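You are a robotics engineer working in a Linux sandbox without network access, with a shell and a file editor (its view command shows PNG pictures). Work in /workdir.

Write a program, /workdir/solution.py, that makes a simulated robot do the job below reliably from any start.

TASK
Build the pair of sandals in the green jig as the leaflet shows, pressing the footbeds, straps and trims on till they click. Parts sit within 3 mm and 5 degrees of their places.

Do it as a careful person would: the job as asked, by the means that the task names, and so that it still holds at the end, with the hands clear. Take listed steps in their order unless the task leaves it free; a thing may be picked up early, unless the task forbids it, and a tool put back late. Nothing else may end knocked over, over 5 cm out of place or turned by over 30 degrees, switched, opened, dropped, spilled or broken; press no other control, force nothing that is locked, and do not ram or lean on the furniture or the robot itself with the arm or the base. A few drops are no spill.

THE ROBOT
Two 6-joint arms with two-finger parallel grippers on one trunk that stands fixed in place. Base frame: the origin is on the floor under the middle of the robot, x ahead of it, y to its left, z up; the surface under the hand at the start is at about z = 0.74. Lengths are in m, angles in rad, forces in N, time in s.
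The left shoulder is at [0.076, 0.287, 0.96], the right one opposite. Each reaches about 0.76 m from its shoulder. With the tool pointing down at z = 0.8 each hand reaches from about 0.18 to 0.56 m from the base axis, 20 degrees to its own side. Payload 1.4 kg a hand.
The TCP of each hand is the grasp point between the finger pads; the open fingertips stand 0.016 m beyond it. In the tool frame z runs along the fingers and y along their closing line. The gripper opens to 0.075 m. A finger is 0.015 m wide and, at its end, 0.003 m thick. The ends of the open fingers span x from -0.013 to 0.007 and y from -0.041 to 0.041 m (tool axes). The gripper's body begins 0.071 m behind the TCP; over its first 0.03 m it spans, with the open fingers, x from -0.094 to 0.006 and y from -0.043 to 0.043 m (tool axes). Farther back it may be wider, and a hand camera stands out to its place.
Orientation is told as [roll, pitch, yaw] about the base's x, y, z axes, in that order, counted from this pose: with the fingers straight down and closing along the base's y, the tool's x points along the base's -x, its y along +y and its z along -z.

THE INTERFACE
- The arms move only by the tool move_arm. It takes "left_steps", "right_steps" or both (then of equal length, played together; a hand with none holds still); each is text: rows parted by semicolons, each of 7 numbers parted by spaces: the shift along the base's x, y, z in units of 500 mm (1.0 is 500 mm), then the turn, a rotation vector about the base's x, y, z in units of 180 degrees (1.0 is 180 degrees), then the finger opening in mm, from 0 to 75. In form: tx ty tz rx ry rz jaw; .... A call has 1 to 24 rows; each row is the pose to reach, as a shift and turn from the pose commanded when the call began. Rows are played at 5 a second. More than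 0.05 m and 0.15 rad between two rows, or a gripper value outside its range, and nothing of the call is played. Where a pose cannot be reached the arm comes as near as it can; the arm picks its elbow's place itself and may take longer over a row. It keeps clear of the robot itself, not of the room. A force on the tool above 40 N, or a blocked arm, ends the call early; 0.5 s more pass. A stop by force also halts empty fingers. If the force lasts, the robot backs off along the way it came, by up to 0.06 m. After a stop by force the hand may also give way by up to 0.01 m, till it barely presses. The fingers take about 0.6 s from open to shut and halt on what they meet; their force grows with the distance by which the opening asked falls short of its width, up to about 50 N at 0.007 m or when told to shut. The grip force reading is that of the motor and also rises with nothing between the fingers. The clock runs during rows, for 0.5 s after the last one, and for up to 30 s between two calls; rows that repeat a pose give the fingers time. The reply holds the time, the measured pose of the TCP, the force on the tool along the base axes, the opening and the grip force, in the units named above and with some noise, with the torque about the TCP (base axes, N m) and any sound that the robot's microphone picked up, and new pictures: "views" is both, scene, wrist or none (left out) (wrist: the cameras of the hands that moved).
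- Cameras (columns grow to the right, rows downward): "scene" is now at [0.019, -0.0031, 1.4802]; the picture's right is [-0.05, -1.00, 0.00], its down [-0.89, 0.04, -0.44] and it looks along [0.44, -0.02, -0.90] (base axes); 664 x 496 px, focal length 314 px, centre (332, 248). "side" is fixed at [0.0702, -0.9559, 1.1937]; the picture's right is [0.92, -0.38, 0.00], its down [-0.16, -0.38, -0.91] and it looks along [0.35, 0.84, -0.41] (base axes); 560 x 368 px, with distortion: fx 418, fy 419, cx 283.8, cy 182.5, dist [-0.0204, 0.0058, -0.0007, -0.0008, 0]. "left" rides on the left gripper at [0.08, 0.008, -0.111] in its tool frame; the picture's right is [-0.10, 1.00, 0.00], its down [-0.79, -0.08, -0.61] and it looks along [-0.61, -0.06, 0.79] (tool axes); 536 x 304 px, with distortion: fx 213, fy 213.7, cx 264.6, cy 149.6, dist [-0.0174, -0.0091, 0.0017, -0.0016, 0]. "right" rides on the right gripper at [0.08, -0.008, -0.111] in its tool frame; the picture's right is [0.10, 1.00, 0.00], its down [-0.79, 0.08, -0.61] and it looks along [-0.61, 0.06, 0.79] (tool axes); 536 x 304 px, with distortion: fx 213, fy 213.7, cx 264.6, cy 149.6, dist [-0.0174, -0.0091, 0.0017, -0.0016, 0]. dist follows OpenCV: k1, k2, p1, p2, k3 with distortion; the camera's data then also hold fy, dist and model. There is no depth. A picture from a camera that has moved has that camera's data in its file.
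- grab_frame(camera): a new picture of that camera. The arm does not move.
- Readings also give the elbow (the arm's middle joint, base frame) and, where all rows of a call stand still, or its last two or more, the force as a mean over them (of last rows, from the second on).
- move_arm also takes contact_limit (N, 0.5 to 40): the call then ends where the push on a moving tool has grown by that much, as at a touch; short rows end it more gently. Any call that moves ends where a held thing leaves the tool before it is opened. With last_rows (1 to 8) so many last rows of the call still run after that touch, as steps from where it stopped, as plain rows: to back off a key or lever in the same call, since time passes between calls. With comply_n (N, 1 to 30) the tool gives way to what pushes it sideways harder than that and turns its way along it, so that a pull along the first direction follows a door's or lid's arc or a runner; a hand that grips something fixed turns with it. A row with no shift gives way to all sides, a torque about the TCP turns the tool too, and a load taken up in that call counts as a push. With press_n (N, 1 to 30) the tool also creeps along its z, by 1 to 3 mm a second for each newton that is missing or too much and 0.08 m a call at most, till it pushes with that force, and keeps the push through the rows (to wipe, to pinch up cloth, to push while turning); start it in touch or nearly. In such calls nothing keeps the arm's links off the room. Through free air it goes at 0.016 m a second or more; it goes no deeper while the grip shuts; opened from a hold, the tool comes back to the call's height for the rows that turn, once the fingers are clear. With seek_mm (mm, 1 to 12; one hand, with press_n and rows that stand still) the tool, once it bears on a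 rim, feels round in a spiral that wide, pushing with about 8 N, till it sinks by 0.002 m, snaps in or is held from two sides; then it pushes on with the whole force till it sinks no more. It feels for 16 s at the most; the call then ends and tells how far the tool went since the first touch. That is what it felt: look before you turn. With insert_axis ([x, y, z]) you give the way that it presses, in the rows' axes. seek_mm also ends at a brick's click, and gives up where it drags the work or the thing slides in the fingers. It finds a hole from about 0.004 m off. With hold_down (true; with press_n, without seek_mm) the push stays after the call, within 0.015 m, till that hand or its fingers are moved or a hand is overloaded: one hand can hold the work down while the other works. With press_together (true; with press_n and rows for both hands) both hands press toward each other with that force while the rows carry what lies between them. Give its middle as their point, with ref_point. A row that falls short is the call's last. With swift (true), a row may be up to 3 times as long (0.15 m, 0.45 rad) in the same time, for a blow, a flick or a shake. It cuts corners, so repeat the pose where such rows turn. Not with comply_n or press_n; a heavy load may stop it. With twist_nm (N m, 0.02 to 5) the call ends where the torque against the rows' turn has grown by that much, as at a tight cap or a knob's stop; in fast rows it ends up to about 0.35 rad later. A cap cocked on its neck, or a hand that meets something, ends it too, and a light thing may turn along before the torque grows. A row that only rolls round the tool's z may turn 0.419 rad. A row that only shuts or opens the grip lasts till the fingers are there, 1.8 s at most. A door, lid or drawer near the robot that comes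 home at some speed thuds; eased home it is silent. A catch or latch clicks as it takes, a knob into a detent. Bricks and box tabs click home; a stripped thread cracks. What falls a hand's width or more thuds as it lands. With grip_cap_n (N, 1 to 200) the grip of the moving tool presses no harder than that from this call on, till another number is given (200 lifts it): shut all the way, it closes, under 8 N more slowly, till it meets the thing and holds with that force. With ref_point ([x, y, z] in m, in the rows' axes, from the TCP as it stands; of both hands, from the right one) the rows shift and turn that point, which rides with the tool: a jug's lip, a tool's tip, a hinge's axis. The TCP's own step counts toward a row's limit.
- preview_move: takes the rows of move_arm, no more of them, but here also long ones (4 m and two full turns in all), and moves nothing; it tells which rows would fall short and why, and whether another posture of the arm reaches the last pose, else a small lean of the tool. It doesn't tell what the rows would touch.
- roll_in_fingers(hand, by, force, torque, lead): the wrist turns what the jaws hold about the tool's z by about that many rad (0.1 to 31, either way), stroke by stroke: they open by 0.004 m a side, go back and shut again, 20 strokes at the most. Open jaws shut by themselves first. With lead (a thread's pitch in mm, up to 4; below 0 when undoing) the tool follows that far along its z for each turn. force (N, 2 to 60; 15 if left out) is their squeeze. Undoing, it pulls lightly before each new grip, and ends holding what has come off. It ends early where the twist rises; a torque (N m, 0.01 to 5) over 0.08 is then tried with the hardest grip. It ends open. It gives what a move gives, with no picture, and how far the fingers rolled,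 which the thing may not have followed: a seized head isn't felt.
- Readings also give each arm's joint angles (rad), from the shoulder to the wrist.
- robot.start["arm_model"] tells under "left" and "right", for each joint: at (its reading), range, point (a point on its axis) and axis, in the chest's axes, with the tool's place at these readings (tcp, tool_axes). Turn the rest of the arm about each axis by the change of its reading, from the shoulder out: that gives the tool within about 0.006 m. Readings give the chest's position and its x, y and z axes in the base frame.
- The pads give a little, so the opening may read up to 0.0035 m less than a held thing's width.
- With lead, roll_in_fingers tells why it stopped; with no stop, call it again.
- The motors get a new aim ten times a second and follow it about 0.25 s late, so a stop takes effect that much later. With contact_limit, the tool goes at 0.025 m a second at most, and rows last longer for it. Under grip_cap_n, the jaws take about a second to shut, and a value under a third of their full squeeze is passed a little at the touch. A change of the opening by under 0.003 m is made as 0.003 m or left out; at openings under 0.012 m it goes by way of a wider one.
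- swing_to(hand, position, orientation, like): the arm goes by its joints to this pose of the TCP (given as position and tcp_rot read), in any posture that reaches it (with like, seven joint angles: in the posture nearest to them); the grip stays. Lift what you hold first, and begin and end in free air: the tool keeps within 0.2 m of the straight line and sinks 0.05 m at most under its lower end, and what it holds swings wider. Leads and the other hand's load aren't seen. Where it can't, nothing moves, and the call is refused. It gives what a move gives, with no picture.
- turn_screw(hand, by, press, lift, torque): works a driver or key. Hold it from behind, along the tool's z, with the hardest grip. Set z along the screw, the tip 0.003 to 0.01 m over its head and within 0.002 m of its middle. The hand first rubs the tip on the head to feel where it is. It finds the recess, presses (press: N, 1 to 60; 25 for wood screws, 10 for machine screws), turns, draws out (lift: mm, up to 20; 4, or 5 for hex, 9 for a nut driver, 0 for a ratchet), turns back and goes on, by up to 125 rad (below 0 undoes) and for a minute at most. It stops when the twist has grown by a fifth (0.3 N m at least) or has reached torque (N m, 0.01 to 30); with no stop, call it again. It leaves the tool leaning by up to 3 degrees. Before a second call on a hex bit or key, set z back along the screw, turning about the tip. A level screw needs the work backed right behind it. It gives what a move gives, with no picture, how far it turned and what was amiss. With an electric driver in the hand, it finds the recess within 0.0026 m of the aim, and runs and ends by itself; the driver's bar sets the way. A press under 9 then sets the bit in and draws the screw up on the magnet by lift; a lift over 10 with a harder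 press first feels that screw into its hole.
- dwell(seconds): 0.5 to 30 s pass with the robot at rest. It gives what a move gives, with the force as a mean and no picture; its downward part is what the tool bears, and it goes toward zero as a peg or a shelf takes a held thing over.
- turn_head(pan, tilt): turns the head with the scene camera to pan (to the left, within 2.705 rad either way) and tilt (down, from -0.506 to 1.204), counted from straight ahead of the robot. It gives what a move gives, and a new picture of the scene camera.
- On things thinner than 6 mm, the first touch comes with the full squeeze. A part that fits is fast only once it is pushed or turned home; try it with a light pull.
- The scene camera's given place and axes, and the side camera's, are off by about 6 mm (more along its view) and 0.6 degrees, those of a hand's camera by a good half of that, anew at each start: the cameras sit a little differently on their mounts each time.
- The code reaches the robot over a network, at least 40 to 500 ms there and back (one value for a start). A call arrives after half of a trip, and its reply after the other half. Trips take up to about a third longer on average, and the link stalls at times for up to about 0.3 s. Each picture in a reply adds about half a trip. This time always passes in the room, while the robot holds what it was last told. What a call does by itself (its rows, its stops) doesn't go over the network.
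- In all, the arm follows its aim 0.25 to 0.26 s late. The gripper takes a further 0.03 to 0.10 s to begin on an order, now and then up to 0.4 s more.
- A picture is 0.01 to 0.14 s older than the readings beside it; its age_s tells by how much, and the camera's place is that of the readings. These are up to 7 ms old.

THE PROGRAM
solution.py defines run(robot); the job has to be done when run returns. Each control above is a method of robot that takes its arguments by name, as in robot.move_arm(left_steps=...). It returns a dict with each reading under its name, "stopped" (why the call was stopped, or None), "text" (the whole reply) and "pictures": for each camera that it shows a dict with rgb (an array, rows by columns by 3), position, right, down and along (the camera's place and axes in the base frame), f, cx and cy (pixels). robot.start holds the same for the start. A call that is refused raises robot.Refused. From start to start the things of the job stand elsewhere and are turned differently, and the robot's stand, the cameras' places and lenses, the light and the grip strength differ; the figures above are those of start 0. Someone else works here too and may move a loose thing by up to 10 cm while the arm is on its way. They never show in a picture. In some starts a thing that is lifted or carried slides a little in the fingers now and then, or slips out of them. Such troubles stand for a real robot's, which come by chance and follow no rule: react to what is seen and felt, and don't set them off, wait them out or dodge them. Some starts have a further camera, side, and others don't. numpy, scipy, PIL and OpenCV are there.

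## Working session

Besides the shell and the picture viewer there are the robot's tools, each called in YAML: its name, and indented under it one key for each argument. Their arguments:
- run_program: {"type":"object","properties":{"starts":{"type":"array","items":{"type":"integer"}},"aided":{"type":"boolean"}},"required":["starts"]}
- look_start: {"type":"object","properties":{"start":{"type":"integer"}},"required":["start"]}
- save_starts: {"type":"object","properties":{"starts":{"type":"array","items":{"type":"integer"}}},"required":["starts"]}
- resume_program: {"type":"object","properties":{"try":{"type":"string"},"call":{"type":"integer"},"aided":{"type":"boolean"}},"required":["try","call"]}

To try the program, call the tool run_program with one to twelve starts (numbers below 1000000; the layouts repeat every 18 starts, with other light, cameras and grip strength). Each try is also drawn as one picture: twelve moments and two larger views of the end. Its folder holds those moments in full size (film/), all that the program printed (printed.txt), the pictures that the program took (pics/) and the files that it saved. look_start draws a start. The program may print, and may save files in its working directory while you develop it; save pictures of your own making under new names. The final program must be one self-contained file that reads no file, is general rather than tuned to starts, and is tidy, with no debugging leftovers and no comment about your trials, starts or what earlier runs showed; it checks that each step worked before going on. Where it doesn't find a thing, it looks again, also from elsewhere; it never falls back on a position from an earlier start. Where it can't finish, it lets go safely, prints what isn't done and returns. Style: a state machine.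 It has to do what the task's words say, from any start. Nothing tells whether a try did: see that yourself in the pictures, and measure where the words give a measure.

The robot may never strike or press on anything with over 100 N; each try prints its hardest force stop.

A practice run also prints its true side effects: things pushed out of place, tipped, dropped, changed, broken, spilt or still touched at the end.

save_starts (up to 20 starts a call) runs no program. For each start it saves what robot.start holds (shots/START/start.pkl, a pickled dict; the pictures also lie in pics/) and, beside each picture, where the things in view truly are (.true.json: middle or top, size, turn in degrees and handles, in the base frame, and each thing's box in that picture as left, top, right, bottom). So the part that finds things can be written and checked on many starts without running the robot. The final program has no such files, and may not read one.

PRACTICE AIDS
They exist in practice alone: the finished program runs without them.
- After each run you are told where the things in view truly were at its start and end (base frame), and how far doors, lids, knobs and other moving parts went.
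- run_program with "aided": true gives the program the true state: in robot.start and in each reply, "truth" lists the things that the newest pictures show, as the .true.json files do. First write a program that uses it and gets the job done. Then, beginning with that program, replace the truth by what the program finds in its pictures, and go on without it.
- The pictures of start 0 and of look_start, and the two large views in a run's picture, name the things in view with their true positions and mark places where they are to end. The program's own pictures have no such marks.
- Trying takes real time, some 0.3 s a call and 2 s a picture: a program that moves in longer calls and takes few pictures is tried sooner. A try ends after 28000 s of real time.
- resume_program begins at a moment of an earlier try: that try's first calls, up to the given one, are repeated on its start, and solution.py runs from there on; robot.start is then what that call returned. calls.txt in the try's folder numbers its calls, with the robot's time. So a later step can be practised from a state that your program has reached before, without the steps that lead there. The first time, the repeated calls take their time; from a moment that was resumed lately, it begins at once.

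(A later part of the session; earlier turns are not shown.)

run_program:
  starts: [138,139,140,141,142,143,144,145,146,147,148,149]
  aided: true

```text
start 138: the program ran to its end; ended at 1367 s after 878 calls; force stops 1, the hardest at 40 N; side effects: none; picture: runs/035_start138/film.png
truly, at the start (base frame, m): left outsole middle [0.37, 0.137, 0.757], turned -89.0 degrees; left cork platform middle [0.417, -0.353, 0.75], turned 97.0 degrees; right outsole middle [0.403, -0.229, 0.757], turned -88.0 degrees; right cork platform middle [0.453, 0.288, 0.75], turned 99.0 degrees; left footbed middle [0.419, 0.495, 0.745], turned 20.0 degrees; toe strap middle [0.267, 0.251, 0.752], turned 130.0 degrees; leather flower middle [0.179, 0.279, 0.745], turned 157.0 degrees; instep strap middle [0.198, 0.161, 0.753], turned 175.0 degrees; dress buckle middle [0.193, -0.149, 0.744], turned -30.0 degrees; ankle strap middle [0.232, 0.439, 0.751], turned 74.0 degrees; dome stud middle [0.245, 0.354, 0.746], turned -133.0 degrees; right footbed middle [0.357, -0.517, 0.745], turned 108.0 degrees; toe strap middle [0.213, -0.27, 0.752], turned 22.0 degrees; leather flower middle [0.208, -0.343, 0.745], turned -177.0 degrees; instep strap middle [0.182, -0.447, 0.753], turned 91.0 degrees; dress buckle middle [0.18, 0.012, 0.744], turned 141.0 degrees
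truly, at the end (base frame, m): left outsole middle [0.351, 0.028, 0.765], turned -90.0 degrees; left cork platform middle [0.351, 0.028, 0.767], turned -90.0 degrees; right outsole middle [0.349, -0.088, 0.765], turned -90.0 degrees; right cork platform middle [0.349, -0.088, 0.767], turned -90.0 degrees; left footbed middle [0.351, 0.028, 0.783], turned -89.0 degrees; toe strap middle [0.423, 0.028, 0.801], turned -90.0 degrees; leather flower middle [0.423, 0.028, 0.823], turned -88.0 degrees; instep strap middle [0.377, 0.029, 0.809], turned 90.0 degrees; dress buckle middle [0.375, -0.088, 0.838], turned 90.0 degrees; ankle strap middle [0.299, 0.028, 0.818], turned 90.0 degrees; dome stud middle [0.299, 0.027, 0.858], turned -26.0 degrees; right footbed middle [0.349, -0.088, 0.783], turned -90.0 degrees; toe strap middle [0.421, -0.087, 0.801], turned -90.0 degrees; leather flower middle [0.421, -0.088, 0.823], turned 150.0 degrees; instep strap middle [0.375, -0.087, 0.809], turned 91.0 degrees; dress buckle middle [0.377, 0.028, 0.838], turned 90.0 degrees
Setback: the left arm was stopped: stopped in row 7 (left hand): the force on the tool passed its limit at 40 N (the readings are from after the stop); the commanded pose is now the measured one
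Setback: test drop of the ankle at [ 481.3 -275.   831.9]
Setback: the ankle is not held as it should be
Setback: test drop of the ankle at [441.5 190.1 852.1]
Setback: the ankle is not held as it should be
Both sandals are built.

start 139: the program ran to its end; ended at 1419 s after 685 calls; force stops 0; side effects: none; picture: runs/035_start139/film.png
truly, at the start (base frame, m): left outsole middle [0.518, 0.225, 0.757], turned -90.0 degrees; left cork platform middle [0.519, -0.311, 0.75], turned -90.0 degrees; right outsole middle [0.518, -0.185, 0.757], turned -90.0 degrees; right cork platform middle [0.544, 0.348, 0.75], turned -88.0 degrees; left footbed middle [0.549, 0.488, 0.745], turned -86.0 degrees; toe strap middle [0.337, 0.361, 0.761], turned -121.0 degrees; leather flower middle [0.303, 0.143, 0.745], turned 83.0 degrees; instep strap middle [0.345, 0.268, 0.753], turned -8.0 degrees; dress buckle middle [0.313, 0.059, 0.744], turned -119.0 degrees; ankle strap middle [0.362, 0.474, 0.751], turned 34.0 degrees; dome stud middle [0.527, 0.153, 0.746], turned 87.0 degrees; right footbed middle [0.518, -0.415, 0.745], turned -90.0 degrees; toe strap middle [0.336, -0.253, 0.752], turned 22.0 degrees; leather flower middle [0.325, -0.347, 0.745], turned -57.0 degrees; instep strap middle [0.339, -0.44, 0.753], turned 4.0 degrees; dress buckle middle [0.313, -0.125, 0.744], turned -115.0 degrees
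truly, at the end (base frame, m): left outsole middle [0.5, 0.079, 0.765], turned -90.0 degrees; left cork platform middle [0.501, 0.079, 0.767], turned -90.0 degrees; right outsole middle [0.504, -0.03, 0.77], turned -91.0 degrees; right cork platform middle [0.504, -0.031, 0.771], turned -91.0 degrees; left footbed middle [0.5, 0.079, 0.783], turned -90.0 degrees; toe strap middle [0.572, 0.079, 0.801], turned -90.0 degrees; leather flower middle [0.303, 0.143, 0.745], turned 83.0 degrees; instep strap middle [0.345, 0.268, 0.753], turned -8.0 degrees; dress buckle middle [0.313, 0.059, 0.744], turned -119.0 degrees; ankle strap middle [0.362, 0.474, 0.751], turned 34.0 degrees; dome stud middle [0.527, 0.153, 0.746], turned 87.0 degrees; right footbed middle [0.504, -0.032, 0.787], turned -91.0 degrees; toe strap middle [0.571, -0.145, 0.761], turned -42.0 degrees; leather flower middle [0.325, -0.347, 0.745], turned -57.0 degrees; instep strap middle [0.339, -0.44, 0.753], turned 4.0 degrees; dress buckle middle [0.313, -0.125, 0.744], turned -115.0 degrees
Setback: test drop of the toe at [486.4  19.8 865.9]
Setback: the toe is not held as it should be
Setback: the right arm was stopped: it does not reach there
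Setback: test drop of the toe at [567.3 -25.7 821.4]
Setback: the toe is not held as it should be
Setback: the toe is not where it was seen
Setback: the toe is not where it was seen
Setback: the right arm was stopped: stopped in row 6 (right hand): the held thing left the tool; the commanded pose is now the measured one
Setback: the toe is not held as it should be
Setback: the right hand has missed the toe
Setback: the right arm fell short of its aim
Setback: the left arm fell short of its aim
Setback: the right arm fell short of its aim
Not built in: right toe, left instep, right instep, left ankle, right ankle, left flower, right flower, left buckle, right buckle, left dome, right dome

start 140: the program ran to its end; ended at 1271 s after 748 calls; force stops 0; side effects: none; picture: runs/035_start140/film.png
truly, at the start (base frame, m): left outsole middle [0.445, 0.11, 0.757], turned -95.0 degrees; left cork platform middle [0.483, -0.406, 0.75], turned -87.0 degrees; right outsole middle [0.444, -0.283, 0.757], turned -96.0 degrees; right cork platform middle [0.605, 0.259, 0.75], turned 101.0 degrees; left footbed middle [0.484, 0.485, 0.745], turned -179.0 degrees; toe strap middle [0.225, 0.248, 0.752], turned -128.0 degrees; leather flower middle [0.322, 0.217, 0.745], turned -161.0 degrees; instep strap middle [0.211, 0.101, 0.753], turned -108.0 degrees; dress buckle middle [0.241, -0.122, 0.744], turned -78.0 degrees; ankle strap middle [0.282, 0.373, 0.751], turned -153.0 degrees; dome stud middle [0.284, 0.16, 0.746], turned 45.0 degrees; right footbed middle [0.562, -0.531, 0.745], turned -92.0 degrees; toe strap middle [0.262, -0.23, 0.752], turned -153.0 degrees; leather flower middle [0.197, -0.19, 0.745], turned -43.0 degrees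; instep strap middle [0.333, -0.559, 0.753], turned -4.0 degrees; dress buckle middle [0.253, -0.333, 0.744], turned 95.0 degrees
truly, at the end (base frame, m): 
Setback: test drop of the toe at [ 455.5 -134.1  861.1]
Setback: the toe is not held as it should be
Setback: test drop of the toe at [ 442.8 -148.7  834.6]
Setback: the toe is not held as it should be
Setback: there is no way to go on with the flower
Setback: the right arm was stopped: stopped in row 5 (right hand): the held thing left the tool; the commanded pose is now the measured one
Setback: the flower is not held as it should be
Setback: the flower is not where it was seen
Setback: the flower is not where it was seen
Setback: the flower is not where it was seen
Setback: the flower is not where it was seen
Setback: the flower is not where it was seen
Setback: the flower is not where it was seen
Setback: the flower is not where it was seen
Setback: the flower is not where it was seen
Setback: test drop of the flower at [ 417.3 -367.1  789. ]
Setback: the flower is not held as it should be
Not built in: left flower, right flower, left buckle, right buckle, left dome, right dome

start 141: the program ran to its end; ended at 1978 s after 524 calls; force stops 0; side effects: sp toe right on the floor; picture: runs/035_start141/film.png
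truly, at the start (base frame, m): left outsole middle [0.485, 0.216, 0.757], turned -90.0 degrees; left cork platform middle [0.522, -0.335, 0.75], turned -111.0 degrees; right outsole middle [0.494, -0.157, 0.757], turned -85.0 degrees; right cork platform middle [0.474, 0.334, 0.75], turned -85.0 degrees; left footbed middle [0.59, 0.478, 0.745], turned -91.0 degrees; toe strap middle [0.252, 0.238, 0.752], turned -97.0 degrees; leather flower middle [0.321, 0.235, 0.745], turned 60.0 degrees; instep strap middle [0.271, 0.504, 0.753], turned 102.0 degrees; dress buckle middle [0.328, 0.174, 0.744], turned 154.0 degrees; ankle strap middle [0.299, 0.361, 0.751], turned 72.0 degrees; dome stud middle [0.298, -0.057, 0.746], turned 77.0 degrees; right footbed middle [0.509, -0.496, 0.745], turned -90.0 degrees; toe strap middle [0.312, -0.174, 0.752], turned 70.0 degrees; leather flower middle [0.303, -0.267, 0.745], turned 108.0 degrees; instep strap middle [0.306, -0.382, 0.753], turned -144.0 degrees; dress buckle middle [0.25, -0.015, 0.744], turned 109.0 degrees
truly, at the end (base frame, m): left outsole middle [0.449, 0.078, 0.765], turned -90.0 degrees; left cork platform middle [0.449, 0.078, 0.767], turned -90.0 degrees; right outsole middle [0.449, -0.038, 0.765], turned -90.0 degrees; right cork platform middle [0.449, -0.039, 0.767], turned -90.0 degrees; left footbed middle [0.449, 0.078, 0.783], turned -89.0 degrees; toe strap middle [0.521, 0.079, 0.801], turned 90.0 degrees; leather flower middle [0.321, 0.235, 0.745], turned 60.0 degrees; instep strap middle [0.271, 0.504, 0.753], turned 102.0 degrees; dress buckle middle [0.328, 0.174, 0.744], turned 154.0 degrees; ankle strap middle [0.299, 0.361, 0.751], turned 72.0 degrees; dome stud middle [0.298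, -0.057, 0.746], turned 77.0 degrees; right footbed middle [0.449, -0.038, 0.783], turned -90.0 degrees; toe strap middle [0.052, 0.222, 0.037], turned -103.0 degrees; leather flower middle [0.303, -0.267, 0.745], turned 108.0 degrees; instep strap middle [0.306, -0.382, 0.753], turned -144.0 degrees; dress buckle middle [0.25, -0.015, 0.744], turned 109.0 degrees
Setback: test drop of the toe at [311.3  61.6 929.3]
Setback: the toe is not held as it should be
Setback: no toe is found within reach
Setback: no toe is found within reach
Setback: no toe is found within reach
Setback: no toe is found within reach
Setback: no toe is found within reach
Setback: no toe is found within reach
Not built in: right toe, left instep, right instep, left ankle, right ankle, left flower, right flower, left buckle, right buckle, left dome, right dome

start 142: the program ran to its end; ended at 2439 s after 1205 calls; force stops 0; side effects: none; picture: runs/035_start142/film.png
truly, at the start (base frame, m): left outsole middle [0.418, 0.175, 0.757], turned -90.0 degrees; left cork platform middle [0.418, -0.35, 0.75], turned -90.0 degrees; right outsole middle [0.442, -0.238, 0.757], turned -94.0 degrees; right cork platform middle [0.432, 0.286, 0.75], turned -92.0 degrees; left footbed middle [0.466, 0.481, 0.745], turned 154.0 degrees; toe strap middle [0.226, 0.262, 0.752], turned -62.0 degrees; leather flower middle [0.249, 0.149, 0.745], turned 157.0 degrees; instep strap middle [0.333, 0.488, 0.753], turned -86.0 degrees; dress buckle middle [0.203, -0.129, 0.744], turned 11.0 degrees; ankle strap middle [0.247, 0.367, 0.751], turned 73.0 degrees; dome stud middle [0.236, 0.09, 0.746], turned 109.0 degrees; right footbed middle [0.444, -0.455, 0.745], turned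 -91.0 degrees; toe strap middle [0.246, -0.214, 0.752], turned 18.0 degrees; leather flower middle [0.289, -0.465, 0.745], turned 176.0 degrees; instep strap middle [0.292, -0.569, 0.753], turned 89.0 degrees; dress buckle middle [0.199, -0.017, 0.744], turned 80.0 degrees
truly, at the end (base frame, m): left outsole middle [0.4, 0.028, 0.765], turned -90.0 degrees; left cork platform middle [0.401, 0.028, 0.767], turned -89.0 degrees; right outsole middle [0.399, -0.088, 0.765], turned -90.0 degrees; right cork platform middle [0.4, -0.089, 0.767], turned -90.0 degrees; left footbed middle [0.4, 0.028, 0.783], turned -89.0 degrees; toe strap middle [0.472, 0.028, 0.801], turned 91.0 degrees; leather flower middle [0.472, 0.028, 0.823], turned -149.0 degrees; instep strap middle [0.426, 0.028, 0.809], turned 90.0 degrees; dress buckle middle [0.425, -0.088, 0.838], turned -90.0 degrees; ankle strap middle [0.349, 0.026, 0.818], turned -90.0 degrees; dome stud middle [0.371, -0.451, 0.748], turned 103.0 degrees; right footbed middle [0.399, -0.088, 0.783], turned -90.0 degrees; toe strap middle [0.471, -0.088, 0.801], turned -90.0 degrees; leather flower middle [0.471, -0.088, 0.823], turned -150.0 degrees; instep strap middle [0.425, -0.087, 0.809], turned 90.0 degrees; dress buckle middle [0.426, 0.028, 0.838], turned 91.0 degrees
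Setback: test drop of the toe at [472.5  26.2 822. ]
Setback: the toe is not held as it should be
Setback: test drop of the toe at [298.1  -1.8 937.3]
Setback: the toe is not held as it should be
Setback: test drop of the instep at [ 407.4 -280.6  813. ]
Setback: the instep is not held as it should be
Setback: test drop of the ankle at [311.9  59.8 932.2]
Setback: the ankle is not held as it should be
Setback: test drop of the ankle at [436.4  25.3 879.7]
Setback: the ankle is not held as it should be
Setback: the left hand has missed the ankle
Setback: something is in the way of the left hand
Setback: test drop of the dome at [332.4 -38.5 876.1]
Setback: the dome is not held as it should be
Setback: the dome is not where it was seen
Setback: there is no way to go on with the dome
Setback: the dome does not go into its place in this grasp
Setback: the dome does not go into its place in this grasp
Setback: the dome is not where it was seen
Setback: the dome is not where it was seen
Not built in: right dome

start 143: the program ran to its end; ended at 1706 s after 956 calls; force stops 0; side effects: none; picture: runs/035_start143/film.png
truly, at the start (base frame, m): left outsole middle [0.446, 0.232, 0.757], turned -84.0 degrees; left cork platform middle [0.451, -0.244, 0.75], turned -90.0 degrees; right outsole middle [0.416, -0.12, 0.757], turned -98.0 degrees; right cork platform middle [0.473, 0.373, 0.75], turned -90.0 degrees; left footbed middle [0.401, 0.56, 0.745], turned -89.0 degrees; toe strap middle [0.231, 0.567, 0.752], turned 172.0 degrees; leather flower middle [0.221, 0.477, 0.745], turned -131.0 degrees; instep strap middle [0.301, 0.376, 0.753], turned -76.0 degrees; dress buckle middle [0.209, 0.142, 0.744], turned 171.0 degrees; ankle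 strap middle [0.215, 0.217, 0.751], turned 110.0 degrees; dome stud middle [0.23, -0.036, 0.746], turned 0.0 degrees; right footbed middle [0.449, -0.397, 0.745], turned -97.0 degrees; toe strap middle [0.214, -0.363, 0.752], turned 76.0 degrees; leather flower middle [0.199, -0.255, 0.745], turned -15.0 degrees; instep strap middle [0.245, -0.482, 0.753], turned -2.0 degrees; dress buckle middle [0.214, -0.161, 0.744], turned -152.0 degrees
truly, at the end (base frame, m): left outsole middle [0.4, 0.129, 0.765], turned -90.0 degrees; left cork platform middle [0.4, 0.129, 0.767], turned -90.0 degrees; right outsole middle [0.399, 0.012, 0.765], turned -90.0 degrees; right cork platform middle [0.399, 0.012, 0.767], turned -90.0 degrees; left footbed middle [0.4, 0.129, 0.783], turned -90.0 degrees; toe strap middle [0.471, 0.128, 0.801], turned 90.0 degrees; leather flower middle [0.471, 0.128, 0.823], turned -90.0 degrees; instep strap middle [0.425, 0.128, 0.809], turned -90.0 degrees; dress buckle middle [0.425, 0.012, 0.838], turned 90.0 degrees; ankle strap middle [0.348, 0.129, 0.818], turned 91.0 degrees; dome stud middle [0.347, 0.013, 0.858], turned -147.0 degrees; right footbed middle [0.399, 0.012, 0.783], turned -90.0 degrees; toe strap middle [0.471, 0.012, 0.801], turned 90.0 degrees; leather flower middle [0.471, 0.012, 0.823], turned -90.0 degrees; instep strap middle [0.425, 0.012, 0.809], turned -90.0 degrees; dress buckle middle [0.425, 0.128, 0.838], turned -90.0 degrees
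Setback: the toe is not where it was seen
Setback: test drop of the toe at [548.8 275.3 819.5]
Setback: the toe is not held as it should be
Setback: test drop of the toe at [460.8 396.1 781.9]
Setback: the toe is not held as it should be
Setback: test drop of the instep at [433.3 -99.5 923. ]
Setback: the instep is not held as it should be
Setback: test drop of the instep at [333.4 -47.9 890. ]
Setback: the instep is not held as it should be
Setback: the instep is not where it was seen
Setback: test drop of the ankle at [366.1 -12.1 822.8]
Setback: the ankle is not held as it should be
Setback: the buckle does not go into its place in this grasp
Setback: there is no way to go on with the buckle
Both sandals are built.

start 144: the program ran to its end; ended at 1768 s after 1012 calls; force stops 0; side effects: none; picture: runs/035_start144/film.png
truly, at the start (base frame, m): left outsole middle [0.492, 0.138, 0.757], turned -82.0 degrees; left cork platform middle [0.464, -0.336, 0.75], turned -108.0 degrees; right outsole middle [0.415, -0.197, 0.757], turned -93.0 degrees; right cork platform middle [0.471, 0.29, 0.75], turned -82.0 degrees; left footbed middle [0.499, 0.523, 0.745], turned -177.0 degrees; toe strap middle [0.292, 0.423, 0.752], turned 61.0 degrees; leather flower middle [0.288, 0.079, 0.745], turned 137.0 degrees; instep strap middle [0.309, 0.164, 0.753], turned -52.0 degrees; dress buckle middle [0.236, -0.057, 0.744], turned -48.0 degrees; ankle strap middle [0.227, 0.324, 0.751], turned -97.0 degrees; dome stud middle [0.23, -0.117, 0.746], turned 153.0 degrees; right footbed middle [0.639, -0.48, 0.745], turned -88.0 degrees; toe strap middle [0.279, 0.019, 0.752], turned 174.0 degrees; leather flower middle [0.25, -0.193, 0.745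], turned -96.0 degrees; instep strap middle [0.269, -0.342, 0.753], turned 71.0 degrees; dress buckle middle [0.293, -0.115, 0.744], turned 89.0 degrees
truly, at the end (base frame, m): left outsole middle [0.451, 0.028, 0.765], turned -90.0 degrees; left cork platform middle [0.451, 0.028, 0.767], turned -90.0 degrees; right outsole middle [0.449, -0.087, 0.765], turned -90.0 degrees; right cork platform middle [0.448, -0.087, 0.767], turned -90.0 degrees; left footbed middle [0.451, 0.028, 0.783], turned -90.0 degrees; toe strap middle [0.522, 0.027, 0.801], turned -91.0 degrees; leather flower middle [0.522, 0.027, 0.823], turned -150.0 degrees; instep strap middle [0.476, 0.028, 0.809], turned 90.0 degrees; dress buckle middle [0.475, -0.087, 0.838], turned 90.0 degrees; ankle strap middle [0.399, 0.027, 0.818], turned -91.0 degrees; dome stud middle [0.397, -0.087, 0.858], turned -12.0 degrees; right footbed middle [0.449, -0.087, 0.783], turned -90.0 degrees; toe strap middle [0.521, -0.087, 0.801], turned 90.0 degrees; leather flower middle [0.521, -0.087, 0.823], turned -150.0 degrees; instep strap middle [0.475, -0.087, 0.809], turned -90.0 degrees; dress buckle middle [0.476, 0.027, 0.838], turned -91.0 degrees
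Setback: the cork does not go into its place in this grasp
Setback: test drop of the toe at [402.6 154.5 825.4]
Setback: the toe is not held as it should be
Setback: test drop of the toe at [502.  -74.6 832.5]
Setback: the toe is not held as it should be
Setback: test drop of the ankle at [416.2 297.5 801.9]
Setback: the ankle is not held as it should be
Setback: test drop of the ankle at [376.9  42.2 832. ]
Setback: the ankle is not held as it should be
Setback: test drop of the buckle at [415.   -1.2 869.6]
Setback: the buckle is not held as it should be
Both sandals are built.

start 145: the program ran to its end; ended at 1790 s after 517 calls; force stops 0; side effects: none; picture: runs/035_start145/film.png
truly, at the start (base frame, m): left outsole middle [0.497, 0.187, 0.757], turned -85.0 degrees; left cork platform middle [0.518, -0.3, 0.75], turned -90.0 degrees; right outsole middle [0.526, -0.197, 0.757], turned -89.0 degrees; right cork platform middle [0.523, 0.336, 0.75], turned -91.0 degrees; left footbed middle [0.698, 0.496, 0.745], turned -86.0 degrees; toe strap middle [0.341, 0.326, 0.752], turned 31.0 degrees; leather flower middle [0.299, 0.124, 0.745], turned -70.0 degrees; instep strap middle [0.345, 0.244, 0.769], turned -90.0 degrees; dress buckle middle [0.282, 0.189, 0.744], turned 52.0 degrees; ankle strap middle [0.341, 0.516, 0.751], turned -71.0 degrees; dome stud middle [0.392, -0.119, 0.746], turned 112.0 degrees; right footbed middle [0.518, -0.415, 0.745], turned -90.0 degrees; toe strap middle [0.353, -0.255, 0.752], turned -90.0 degrees; leather flower middle [0.325, -0.055, 0.745], turned -169.0 degrees; instep strap middle [0.388, -0.533, 0.753], turned 25.0 degrees; dress buckle middle [0.333, 0.013, 0.744], turned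 -118.0 degrees
truly, at the end (base frame, m): left outsole middle [0.499, 0.078, 0.765], turned -90.0 degrees; left cork platform middle [0.499, 0.078, 0.767], turned -90.0 degrees; right outsole middle [0.499, -0.039, 0.765], turned -90.0 degrees; right cork platform middle [0.499, -0.038, 0.767], turned -90.0 degrees; left footbed middle [0.499, 0.078, 0.783], turned -90.0 degrees; toe strap middle [0.571, 0.077, 0.801], turned 90.0 degrees; leather flower middle [0.299, 0.124, 0.745], turned -70.0 degrees; instep strap middle [0.345, 0.244, 0.769], turned -90.0 degrees; dress buckle middle [0.282, 0.189, 0.744], turned 52.0 degrees; ankle strap middle [0.341, 0.516, 0.751], turned -71.0 degrees; dome stud middle [0.392, -0.119, 0.746], turned 112.0 degrees; right footbed middle [0.499, -0.039, 0.783], turned -90.0 degrees; toe strap middle [-0.032, -0.173, 0.058], turned -65.0 degrees; leather flower middle [0.325, -0.055, 0.745], turned -169.0 degrees; instep strap middle [0.388, -0.533, 0.753], turned 25.0 degrees; dress buckle middle [0.333, 0.013, 0.744], turned -118.0 degrees
Setback: test drop of the footbed at [500.8  73.1 852. ]
Setback: the footbed is not held as it should be
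Setback: test drop of the toe at [303.2 -84.5 877.8]
Setback: the toe is not held as it should be
Setback: no toe is found within reach
Setback: no toe is found within reach
Setback: no toe is found within reach
Setback: no toe is found within reach
Setback: no toe is found within reach
Setback: no toe is found within reach
Not built in: right toe, left instep, right instep, left ankle, right ankle, left flower, right flower, left buckle, right buckle, left dome, right dome

start 146: the program ran to its end; ended at 2292 s after 1329 calls; force stops 0; side effects: none; picture: runs/035_start146/film.png
truly, at the start (base frame, m): left outsole middle [0.509, 0.184, 0.757], turned 85.0 degrees; left cork platform middle [0.467, -0.288, 0.75], turned -88.0 degrees; right outsole middle [0.449, -0.164, 0.757], turned -98.0 degrees; right cork platform middle [0.609, 0.328, 0.75], turned -86.0 degrees; left footbed middle [0.529, 0.529, 0.745], turned 25.0 degrees; toe strap middle [0.37, 0.467, 0.752], turned 107.0 degrees; leather flower middle [0.423, 0.293, 0.745], turned -33.0 degrees; instep strap middle [0.311, 0.307, 0.753], turned 160.0 degrees; dress buckle middle [0.301, 0.181, 0.744], turned -95.0 degrees; ankle strap middle [0.277, 0.525, 0.751], turned 107.0 degrees; dome stud middle [0.381, 0.384, 0.746], turned -15.0 degrees; right footbed middle [0.531, -0.45, 0.745], turned -88.0 degrees; toe strap middle [0.264, -0.24, 0.761], turned -63.0 degrees; leather flower middle [0.284, -0.124, 0.745], turned 108.0 degrees; instep strap middle [0.363, -0.488, 0.753], turned -177.0 degrees; dress buckle middle [0.266, -0.025, 0.744], turned 119.0 degrees
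truly, at the end (base frame, m): left outsole middle [0.449, 0.078, 0.765], turned -90.0 degrees; left cork platform middle [0.448, 0.078, 0.767], turned -90.0 degrees; right outsole middle [0.449, -0.039, 0.765], turned -90.0 degrees; right cork platform middle [0.449, -0.039, 0.767], turned -90.0 degrees; left footbed middle [0.449, 0.078, 0.783], turned -90.0 degrees; toe strap middle [0.521, 0.078, 0.801], turned -90.0 degrees; leather flower middle [0.521, 0.078, 0.823], turned -30.0 degrees; instep strap middle [0.475, 0.077, 0.809], turned -90.0 degrees; dress buckle middle [0.475, 0.077, 0.838], turned -90.0 degrees; ankle strap middle [0.397, 0.076, 0.818], turned -90.0 degrees; dome stud middle [0.381, 0.384, 0.746], turned -15.0 degrees; right footbed middle [0.449, -0.039, 0.783], turned -90.0 degrees; toe strap middle [0.521, -0.039, 0.801], turned -90.0 degrees; leather flower middle [0.521, -0.039, 0.823], turned 30.0 degrees; instep strap middle [0.475, -0.038, 0.809], turned 90.0 degrees; dress buckle middle [0.28, -0.147, 0.744], turned -175.0 degrees
Setback: the right arm was stopped: stopped in row 6 (right hand): the held thing left the tool; the commanded pose is now the measured one
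Setback: the outsole is not held as it should be
Setback: the cork does not go into its place in this grasp
Setback: the cork is not where it was seen
Setback: test drop of the toe at [539.8 -30.4 825. ]
Setback: the toe is not held as it should be
Setback: test drop of the instep at [ 366.2 -324.8  798.5]
Setback: the instep is not held as it should be
Setback: the instep is not where it was seen
Setback: test drop of the buckle at [464.1 -22.3 876.5]
Setback: the buckle is not held as it should be
Setback: something is in the way of the right hand
Setback: the left arm was stopped: it does not reach there
Setback: something is in the way of the right hand
Setback: something is in the way of the left hand
Setback: something is in the way of the right hand
Setback: the right arm was stopped: it does not reach there
Setback: the buckle does not go into its place in this grasp
Setback: test drop of the buckle at [492.5 -92.  853.3]
Setback: the buckle is not held as it should be
Setback: the buckle does not go into its place in this grasp
Setback: the buckle does not go into its place in this grasp
Setback: the buckle does not go into its place in this grasp
Not built in: right buckle, left dome

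start 147: the program ran to its end; ended at 1184 s after 729 calls; force stops 0; side effects: none; picture: runs/035_start147/film.png
truly, at the start (base frame, m): left outsole middle [0.447, 0.193, 0.757], turned -79.0 degrees; left cork platform middle [0.468, -0.3, 0.75], turned -90.0 degrees; right outsole middle [0.457, -0.181, 0.757], turned -88.0 degrees; right cork platform middle [0.52, 0.337, 0.75], turned -86.0 degrees; left footbed middle [0.567, 0.485, 0.745], turned -76.0 degrees; toe strap middle [0.269, 0.359, 0.752], turned -57.0 degrees; leather flower middle [0.353, 0.355, 0.745], turned 125.0 degrees; instep strap middle [0.295, 0.244, 0.769], turned -90.0 degrees; dress buckle middle [0.251, 0.257, 0.744], turned 88.0 degrees; ankle strap middle [0.262, 0.515, 0.751], turned -52.0 degrees; dome stud middle [0.278, 0.043, 0.746], turned -61.0 degrees; right footbed middle [0.567, -0.418, 0.745], turned -97.0 degrees; toe strap middle [0.269, -0.173, 0.752], turned -64.0 degrees; leather flower middle [0.313, -0.363, 0.745], turned 131.0 degrees; instep strap middle [0.375, -0.522, 0.753], turned 178.0 degrees; dress buckle middle [0.267, 0.148, 0.744], turned -23.0 degrees
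truly, at the end (base frame, m): left outsole middle [0.449, 0.08, 0.765], turned -90.0 degrees; left cork platform middle [0.449, 0.079, 0.767], turned -90.0 degrees; right outsole middle [0.449, -0.039, 0.765], turned -90.0 degrees; right cork platform middle [0.45, -0.04, 0.767], turned -90.0 degrees; left footbed middle [0.449, 0.08, 0.783], turned -90.0 degrees; toe strap middle [0.52, 0.08, 0.801], turned -90.0 degrees; leather flower middle [0.52, 0.08, 0.823], turned 151.0 degrees; instep strap middle [0.475, 0.079, 0.809], turned -89.0 degrees; dress buckle middle [0.475, 0.079, 0.838], turned -89.0 degrees; ankle strap middle [0.397, 0.079, 0.818], turned -90.0 degrees; dome stud middle [0.397, 0.079, 0.858], turned 29.0 degrees; right footbed middle [0.449, -0.039, 0.783], turned -90.0 degrees; toe strap middle [0.521, -0.039, 0.801], turned -90.0 degrees; leather flower middle [0.521, -0.039, 0.823], turned -90.0 degrees; instep strap middle [0.475, -0.04, 0.809], turned -90.0 degrees; dress buckle middle [0.475, -0.039, 0.838], turned -90.0 degrees
Setback: test drop of the toe at [383.2 226.7 857.1]
Setback: the toe is not held as it should be
Setback: test drop of the toe at [530.2  82.1 854.4]
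Setback: the toe is not held as it should be
Both sandals are built.

start 148: the program ran to its end; ended at 2053 s after 503 calls; force stops 0; side effects: none; picture: runs/035_start148/film.png
truly, at the start (base frame, m): left outsole middle [0.6, 0.278, 0.757], turned 82.0 degrees; left cork platform middle [0.571, -0.251, 0.75], turned -91.0 degrees; right outsole middle [0.576, -0.116, 0.757], turned 92.0 degrees; right cork platform middle [0.657, 0.4, 0.75], turned 91.0 degrees; left footbed middle [0.558, 0.505, 0.745], turned -90.0 degrees; toe strap middle [0.399, 0.225, 0.752], turned -112.0 degrees; leather flower middle [0.392, 0.456, 0.745], turned -68.0 degrees; instep strap middle [0.373, 0.327, 0.753], turned -107.0 degrees; dress buckle middle [0.457, 0.389, 0.744], turned 59.0 degrees; ankle strap middle [0.602, 0.633, 0.751], turned -136.0 degrees; dome stud middle [0.382, 0.049, 0.746], turned -11.0 degrees; right footbed middle [0.568, -0.365, 0.745], turned -90.0 degrees; toe strap middle [0.377, -0.204, 0.752], turned -59.0 degrees; leather flower middle [0.407, -0.113, 0.745], turned -147.0 degrees; instep strap middle [0.451, -0.457, 0.753], turned 123.0 degrees; dress buckle middle [0.334, 0.047, 0.744], turned 179.0 degrees
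truly, at the end (base frame, m): left outsole middle [0.55, 0.129, 0.765], turned -90.0 degrees; left cork platform middle [0.55, 0.129, 0.767], turned -90.0 degrees; right outsole middle [0.551, 0.012, 0.765], turned -90.0 degrees; right cork platform middle [0.551, 0.012, 0.767], turned -90.0 degrees; left footbed middle [0.55, 0.129, 0.783], turned -90.0 degrees; toe strap middle [0.622, 0.128, 0.801], turned -90.0 degrees; leather flower middle [0.392, 0.456, 0.745], turned -68.0 degrees; instep strap middle [0.373, 0.327, 0.753], turned -107.0 degrees; dress buckle middle [0.457, 0.389, 0.744], turned 59.0 degrees; ankle strap middle [0.602, 0.633, 0.751], turned -136.0 degrees; dome stud middle [0.382, 0.049, 0.746], turned -11.0 degrees; right footbed middle [0.551, 0.012, 0.783], turned -90.0 degrees; toe strap middle [0.088, -0.169, 0.058], turned 85.0 degrees; leather flower middle [0.407, -0.113, 0.745], turned -147.0 degrees; instep strap middle [0.451, -0.457, 0.753], turned 123.0 degrees; dress buckle middle [0.334, 0.047, 0.744], turned 179.0 degrees
Setback: the cork is not where it was seen
Setback: test drop of the toe at [464.2 -67.3 909.2]
Setback: the toe is not held as it should be
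Setback: no toe is found within reach
Setback: no toe is found within reach
Setback: no toe is found within reach
Setback: no toe is found within reach
Setback: no toe is found within reach
Setback: no toe is found within reach
Not built in: right toe, left instep, right instep, left ankle, right ankle, left flower, right flower, left buckle, right buckle, left dome, right dome

start 149: the program ran to its end; ended at 1314 s after 777 calls; force stops 0; side effects: none; picture: runs/035_start149/film.png
truly, at the start (base frame, m): left outsole middle [0.53, 0.258, 0.757], turned 106.0 degrees; left cork platform middle [0.482, -0.223, 0.75], turned -97.0 degrees; right outsole middle [0.476, -0.107, 0.757], turned -90.0 degrees; right cork platform middle [0.605, 0.427, 0.75], turned 92.0 degrees; left footbed middle [0.525, 0.575, 0.745], turned 86.0 degrees; toe strap middle [0.356, 0.361, 0.752], turned -101.0 degrees; leather flower middle [0.283, 0.179, 0.745], turned -111.0 degrees; instep strap middle [0.259, 0.325, 0.753], turned -58.0 degrees; dress buckle middle [0.271, 0.097, 0.744], turned -45.0 degrees; ankle strap middle [0.386, 0.445, 0.751], turned 20.0 degrees; dome stud middle [0.278, 0.4, 0.746], turned -61.0 degrees; right footbed middle [0.447, -0.353, 0.745], turned -91.0 degrees; toe strap middle [0.305, -0.185, 0.752], turned 91.0 degrees; leather flower middle [0.366, 0.286, 0.745], turned 131.0 degrees; instep strap middle [0.28, -0.266, 0.753], turned -177.0 degrees; dress buckle middle [0.246, 0.009, 0.744], turned -77.0 degrees
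truly, at the end (base frame, m): left outsole middle [0.449, 0.128, 0.765], turned -90.0 degrees; left cork platform middle [0.449, 0.128, 0.767], turned -90.0 degrees; right outsole middle [0.451, 0.011, 0.765], turned -90.0 degrees; right cork platform middle [0.452, 0.011, 0.767], turned -90.0 degrees; left footbed middle [0.449, 0.128, 0.783], turned -90.0 degrees; toe strap middle [0.52, 0.127, 0.801], turned -90.0 degrees; leather flower middle [0.523, 0.012, 0.823], turned -30.0 degrees; instep strap middle [0.475, 0.127, 0.809], turned -90.0 degrees; dress buckle middle [0.475, 0.127, 0.838], turned -91.0 degrees; ankle strap middle [0.397, 0.127, 0.818], turned 90.0 degrees; dome stud middle [0.397, 0.127, 0.858], turned 135.0 degrees; right footbed middle [0.451, 0.011, 0.783], turned -89.0 degrees; toe strap middle [0.523, 0.013, 0.801], turned -89.0 degrees; leather flower middle [0.52, 0.127, 0.823], turned 90.0 degrees; instep strap middle [0.477, 0.011, 0.809], turned -89.0 degrees; dress buckle middle [0.477, 0.012, 0.838], turned -90.0 degrees
Setback: the left arm was stopped: stopped in row 6 (left hand): the held thing left the tool; the commanded pose is now the measured one
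Setback: the cork is not held as it should be
Setback: the footbed is not where it was seen
Setback: the footbed is not where it was seen
Setback: the footbed is not where it was seen
Setback: test drop of the toe at [271.1 -96.8 830.3]
Setback: the toe is not held as it should be
Both sandals are built.
```

```bash
cd /workdir; grep -v "    fit" runs/035_start139/trace.txt | cut -c1-210 | sed -n '1,60p'
```

```text
   5   11s survey missing buckle dome cpu 26
  36  116s calibrate missing buckle dome cpu 32
  38  148s search missing dome cpu 2
  40  155s search missing dome cpu 1
  42  161s search missing  cpu 1
  42  161s search missing  cpu 0
  42  161s choose w 8 outsole side 1 arm 1 at [510.9 237.2 757.5] tilt 20 rss 167 cpu 1
  44  166s approach  cpu 2
  49  173s     lower [-0.9 -0.5 -1.5  2.2  6.1  1.3]
  52  179s take  cpu 0
  53  181s lift  cpu 0
  54  181s inspect fit w=6.8 cpu 0
  58  187s     measure [ 2.1  1.1 18.5 -1.1  2.5 -1.2] aim [0. 0.]
  58  187s bring  cpu 0
  61  189s     measure [ 0.   0.9 10.4  4.9  0.3  1.9] aim [0. 0.]
  64  193s align  cpu 0
  66  195s     measure [-0.  -0.3  0.1 -2.7  0.9 -5.3] aim [0. 0.]
  67  196s insert snaps 0 cpu 0
  69  200s release  cpu 0
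  70  200s verify [ 0.   0.  -0.   2.1  1.3 -0. ] cpu 0
  70  200s search missing  cpu 0
  70  200s choose w 8 outsole side -1 arm -1 at [ 518.4 -172.5  757.5] tilt 29 rss 178 cpu 0
  74  214s approach  cpu 1
  77  218s     lower [-0.2 -0.7 -1.3 -1.8  4.8  2.6]
  80  224s take  cpu 0
  81  226s lift  cpu 0
  82  226s inspect fit w=6.8 cpu 0
  85  229s     measure [-1.6 -0.8 17.1  3.8  5.7  1.6] aim [0. 0.]
  85  229s bring  cpu 0
  87  231s     measure [ 0.8 -0.9  9.8 -2.3  3.3 -1.2] aim [0. 0.]
  90  234s align  cpu 0
  92  237s     measure [-0.8 -1.  -0.  -2.5 -1.1 -1. ] aim [0. 0.]
  93  238s insert snaps 0 cpu 0
  95  242s release  cpu 0
  96  242s verify [ 0.  -0.  -0.5  5.2  2.4 -0. ] cpu 0
  96  242s search missing  cpu 0
  96  242s choose w 56 cork side -1 arm 1 at [534.5 362.3 750. ] tilt 20 rss 181 cpu 0
 100  254s approach  cpu 1
 103  259s     lower [-1.5 -0.3 -1.8 -0.1  9.2 -0.2]
 106  264s take  cpu 0
 107  266s lift  cpu 0
 108  266s inspect fit w=55.8 cpu 0
 111  272s     measure [-1.1 -0.1 37.9 11.8  3.4  3.6] aim [0. 0.]
 111  272s bring  cpu 0
 113  273s     measure [-0.8  0.6 31.6  8.6  3.6  1.4] aim [0. 0.]
 116  277s align  cpu 0
 118  280s     bear_down 4 snaps 0 [-1.4  2.  19.6  5.6  8.8 -2.3] f [-4.1  3.7  1.1]
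 119  280s     measure [ 0.1  2.  24.2  0.4  4.4 -8.9] aim [0. 0.]
 119  280s insert snaps 0 cpu 0
 120  283s withdraw  cpu 0
 122  284s     measure [ 1.4  0.9 32.1  0.4 -4.6 -2.3] aim [0. 0.]
 125  288s align  cpu 0
 127  292s     bear_down 4 snaps 0 [-1.   0.9 21.1  4.9  5.6  0.4] f [ 3.  -2.  -0.2]
 128  292s     measure [-1.7  1.1 20.8  6.3  8.   4.9] aim [0. 0.]
 129  295s insert snaps 0 cpu 0
 131  298s release  cpu 0
 132  298s verify [-0.   0.3 -0.1  0.8 -4.1  1.4] cpu 0
 132  298s search missing  cpu 0
 132  298s choose w 56 cork side 1 arm -1 at [ 520.6 -299.1  750. ] tilt 29 rss 183 cpu 1
 136  312s approach  cpu 1
```

```bash
cd /workdir && grep -v "    fit" runs/035_start140/trace.txt | cut -c1-230 | awk '/flower/&&!s{s=1} s' | grep -v "^ *[0-9]* *[0-9]*s \(survey\|calibrate\)" | awk '$1>520' | head -110
```

```text
 521  880s align  cpu 0
 523  882s     measure [ -0.2   0.3   1.4   3.8  -5.  -10.3] aim [0.  0.2]
 523  882s insert snaps 0 cpu 0
 524  884s     bear_down 6 snaps 0 [-0.9  0.1  0.7  2.7 -0.4 -4.7] f [-4.1  3.3  5.5]
 525  885s     bear_down 11 snaps 0 [-0.5 -0.3  0.9 -0.  -3.8 -0.8] f [-0.3 -0.2  4.9]
 526  887s     bear_down 16 snaps 0 [-0.5 -0.3  0.6  1.4 -2.3 -0.5] f [-4.6  2.8  6. ]
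 527  889s     bear_down 22 snaps 1 [-0.6  0.2 -0.2  1.6 -1.4 -0.8] f [-3.7  2.   3.2]
 528  890s     bear_down 1 snaps 1 [-0.2 -0.1  0.1  1.2 -2.1 -0.5] f [-2.6  1.6  0.9]
 528  890s press snaps 1 cpu 0
 530  894s release  cpu 0
 531  894s verify [-0.2  0.2  0.4  3.4  2.5  5.7] cpu 0
 531  894s search missing  cpu 0
 531  894s choose w 63 ankle side 1 arm 1 at [281.5 377.  751.1] tilt 9 rss 378 cpu 1
 533  899s approach  cpu 0
 537  902s     lower [ 0.4 -0.4 -0.9  0.6  0.9 -2.9]
 540  907s take  cpu 0
 541  908s lift  cpu 0
 542  908s inspect rest w=61.2 cpu 1
 548  921s rest  cpu 0
 548  921s choose w 3 ankle side 1 arm -1 at [395.5 133.7 751. ] tilt 15 rss 378 cpu 1
 552  935s approach  cpu 1
 555  938s     lower [ 0.4 -0.1 -0.2  0.  -1.9  4.1]
 558  942s take  cpu 0
 559  944s lift  cpu 0
 560  944s inspect pass w=4.1 cpu 1
 574  974s hand_over  cpu 1
 575  974s inspect fit w=61.2 cpu 0
 578  978s     measure [ 0.1  0.5 22.3 -5.   3.5 -1.6] aim [0. 0.]
 578  978s bring  cpu 0
 580  979s     measure [ 0.8  0.3 14.6  2.4  2.7 -1.7] aim [0. 0.]
 581  980s align  cpu 0
 583  982s     measure [-0.1 -0.2  2.6  1.4  0.9 -2.9] aim [0. 0.]
 583  982s insert snaps 0 cpu 0
 584  983s     bear_down 6 snaps 0 [-0.3  0.5  1.3  4.8 -2.2  0.4] f [ 2.1 -2.   5.3]
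 585  984s     bear_down 11 snaps 0 [-0.2  0.3  1.2  3.1 -4.1  0.1] f [ 1.5 -2.2  6.1]
 586  986s     bear_down 16 snaps 1 [-0.5  0.5  0.1  4.9 -2.3  0.2] f [ 1.2 -1.6  4.2]
 587  987s     bear_down 1 snaps 1 [-0.2  0.4  0.3  4.3 -3.3 -0.3] f [-1.5  1.4  0.5]
 587  987s press snaps 1 cpu 0
 589  990s release  cpu 0
 590  990s verify [ 0.  -0.1  0.3 -3.6 -5.2  0.9] cpu 0
 590  990s search missing  cpu 0
 590  990s choose w 3 ankle side -1 arm -1 at [ 256.5 -435.2  751. ] tilt 15 rss 378 cpu 1
 594 1003s approach  cpu 1
 597 1006s     lower [-0.4  0.4 -0.2  2.6  3.6  4.3]
 600 1010s take  cpu 0
 601 1012s lift  cpu 0
 602 1012s inspect pass w=4.8 cpu 1
 618 1040s hand_over  cpu 1
 619 1040s inspect fit w=61.4 cpu 0
 622 1046s     measure [ 0.4  0.8 23.6  0.3 -1.1 -3.2] aim [0. 0.]
 622 1046s bring  cpu 0
 624 1048s     measure [ 0.3  0.6 15.4 -1.8 -1.8 -3.2] aim [0. 0.]
 626 1050s align  cpu 0
 628 1052s     bear_down 4 snaps 0 [ 1.5 -0.7  8.2 -2.9 -9.9 -0.3] f [ 0.  -2.6  4.7]
 629 1052s     measure [-0.7  1.4  8.5  5.5  7.   0.1] aim [0. 0.]
 629 1052s insert snaps 0 cpu 0
 630 1055s withdraw  cpu 0
 632 1056s     measure [-1.8 -0.2 13.2 -3.8  1.3  0.3] aim [ 0.2 -0.2]
 633 1057s align  cpu 0
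 635 1059s     measure [-0.1  0.   1.9  3.4  3.6 -1.8] aim [ 0.2 -0.2]
 635 1059s insert snaps 0 cpu 0
 636 1060s     bear_down 6 snaps 0 [ 0.5  0.2  0.6 -1.6 -3.9  2.6] f [-0.4  2.   4.3]
 637 1062s     bear_down 11 snaps 0 [ 0.4  0.   0.9 -1.6 -5.4  2.9] f [ 0.7 -0.4  4.9]
 640 1064s     measure [-0.6  0.3  1.7 -1.8  6.9  5.8] aim [ 0.2 -0.2]
 640 1064s press snaps 0 cpu 0
 642 1068s release  cpu 0
 643 1068s verify [ 0.3  0.4  1.1 -1.3 -3.9  5.4] cpu 0
 652 1087s     bear_down 6 snaps 0 [ 0.3 -0.   1.3  1.7 -2.5  0.1] f [-0.2  0.1  6.7]
 653 1088s     bear_down 11 snaps 0 [ 0.1 -0.3  1.3  0.4 -0.4 -0.2] f [-0.4 -0.6  5.6]
 654 1090s     bear_down 16 snaps 1 [-0.2 -0.2  0.2 -3.2  2.9  4.6] f [0.6 0.9 5.8]
 655 1091s     bear_down 1 snaps 1 [ 0.2 -0.1 -0.1 -1.9  1.7  3.4] f [2.  0.8 1.1]
 657 1094s push snaps 1 cpu 1
 658 1094s verify [-0.1  0.   0.6  0.8  1.1  6.3] cpu 0
 658 1094s search missing  cpu 0
 658 1094s choose w 26 flower side -1 arm -1 at [ 207.5 -185.3  744.5] tilt 0 rss 378 cpu 0
 660 1098s approach  cpu 0
 664 1102s     lower [ 0.1 -0.2  0.4 -0.9  1.   0.3]
 668 1107s take_trim  cpu 0
 669 1109s lift  cpu 0
 674 1120s !! inspect there is no way to go on with the flower
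 674 1120s inspect  cpu 2
 674 1120s recover  cpu 0
 676 1123s search missing  cpu 1
 676 1123s search missing  cpu 0
 676 1123s choose w 26 flower side -1 arm -1 at [ 264.6 -230.1  744.5] tilt 10 rss 378 cpu 0
 678 1127s approach  cpu 0
 681 1130s     lower [-0.4 -0.4  0.5  0.4 -2.7 -1. ]
 685 1135s take_trim  cpu 0
 686 1137s lift  cpu 0
 687 1137s inspect fit w=25.5 cpu 0
 688 1138s !! bring the right arm was stopped: stopped in row 5 (right hand): the held thing left the tool; the commanded pose is now the measured one
 688 1138s bring  cpu 0
 690 1141s recover  cpu 0
 692 1144s !! inspect the flower is not held as it should be
 692 1144s inspect  cpu 0
 692 1144s recover  cpu 0
 694 1149s search missing  cpu 1
 694 1149s search missing  cpu 0
 694 1149s choose w 28 flower side -1 arm -1 at [ 300.2 -207.5  744.5] tilt 44 rss 385 cpu 2
 696 1154s !! approach the flower is not where it was seen
 696 1154s approach  cpu 1
 696 1154s recover  cpu 0
 698 1159s search missing  cpu 1
 698 1159s search missing  cpu 0
 698 1159s choose w 28 flower side -1 arm -1 at [ 299.2 -207.3  744.5] tilt 44 rss 385 cpu 2
 700 1164s !! approach the flower is not where it was seen
 700 1164s approach  cpu 1
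 700 1164s recover  cpu 0
 702 1170s search missing  cpu 1
 702 1170s search missing  cpu 0
```

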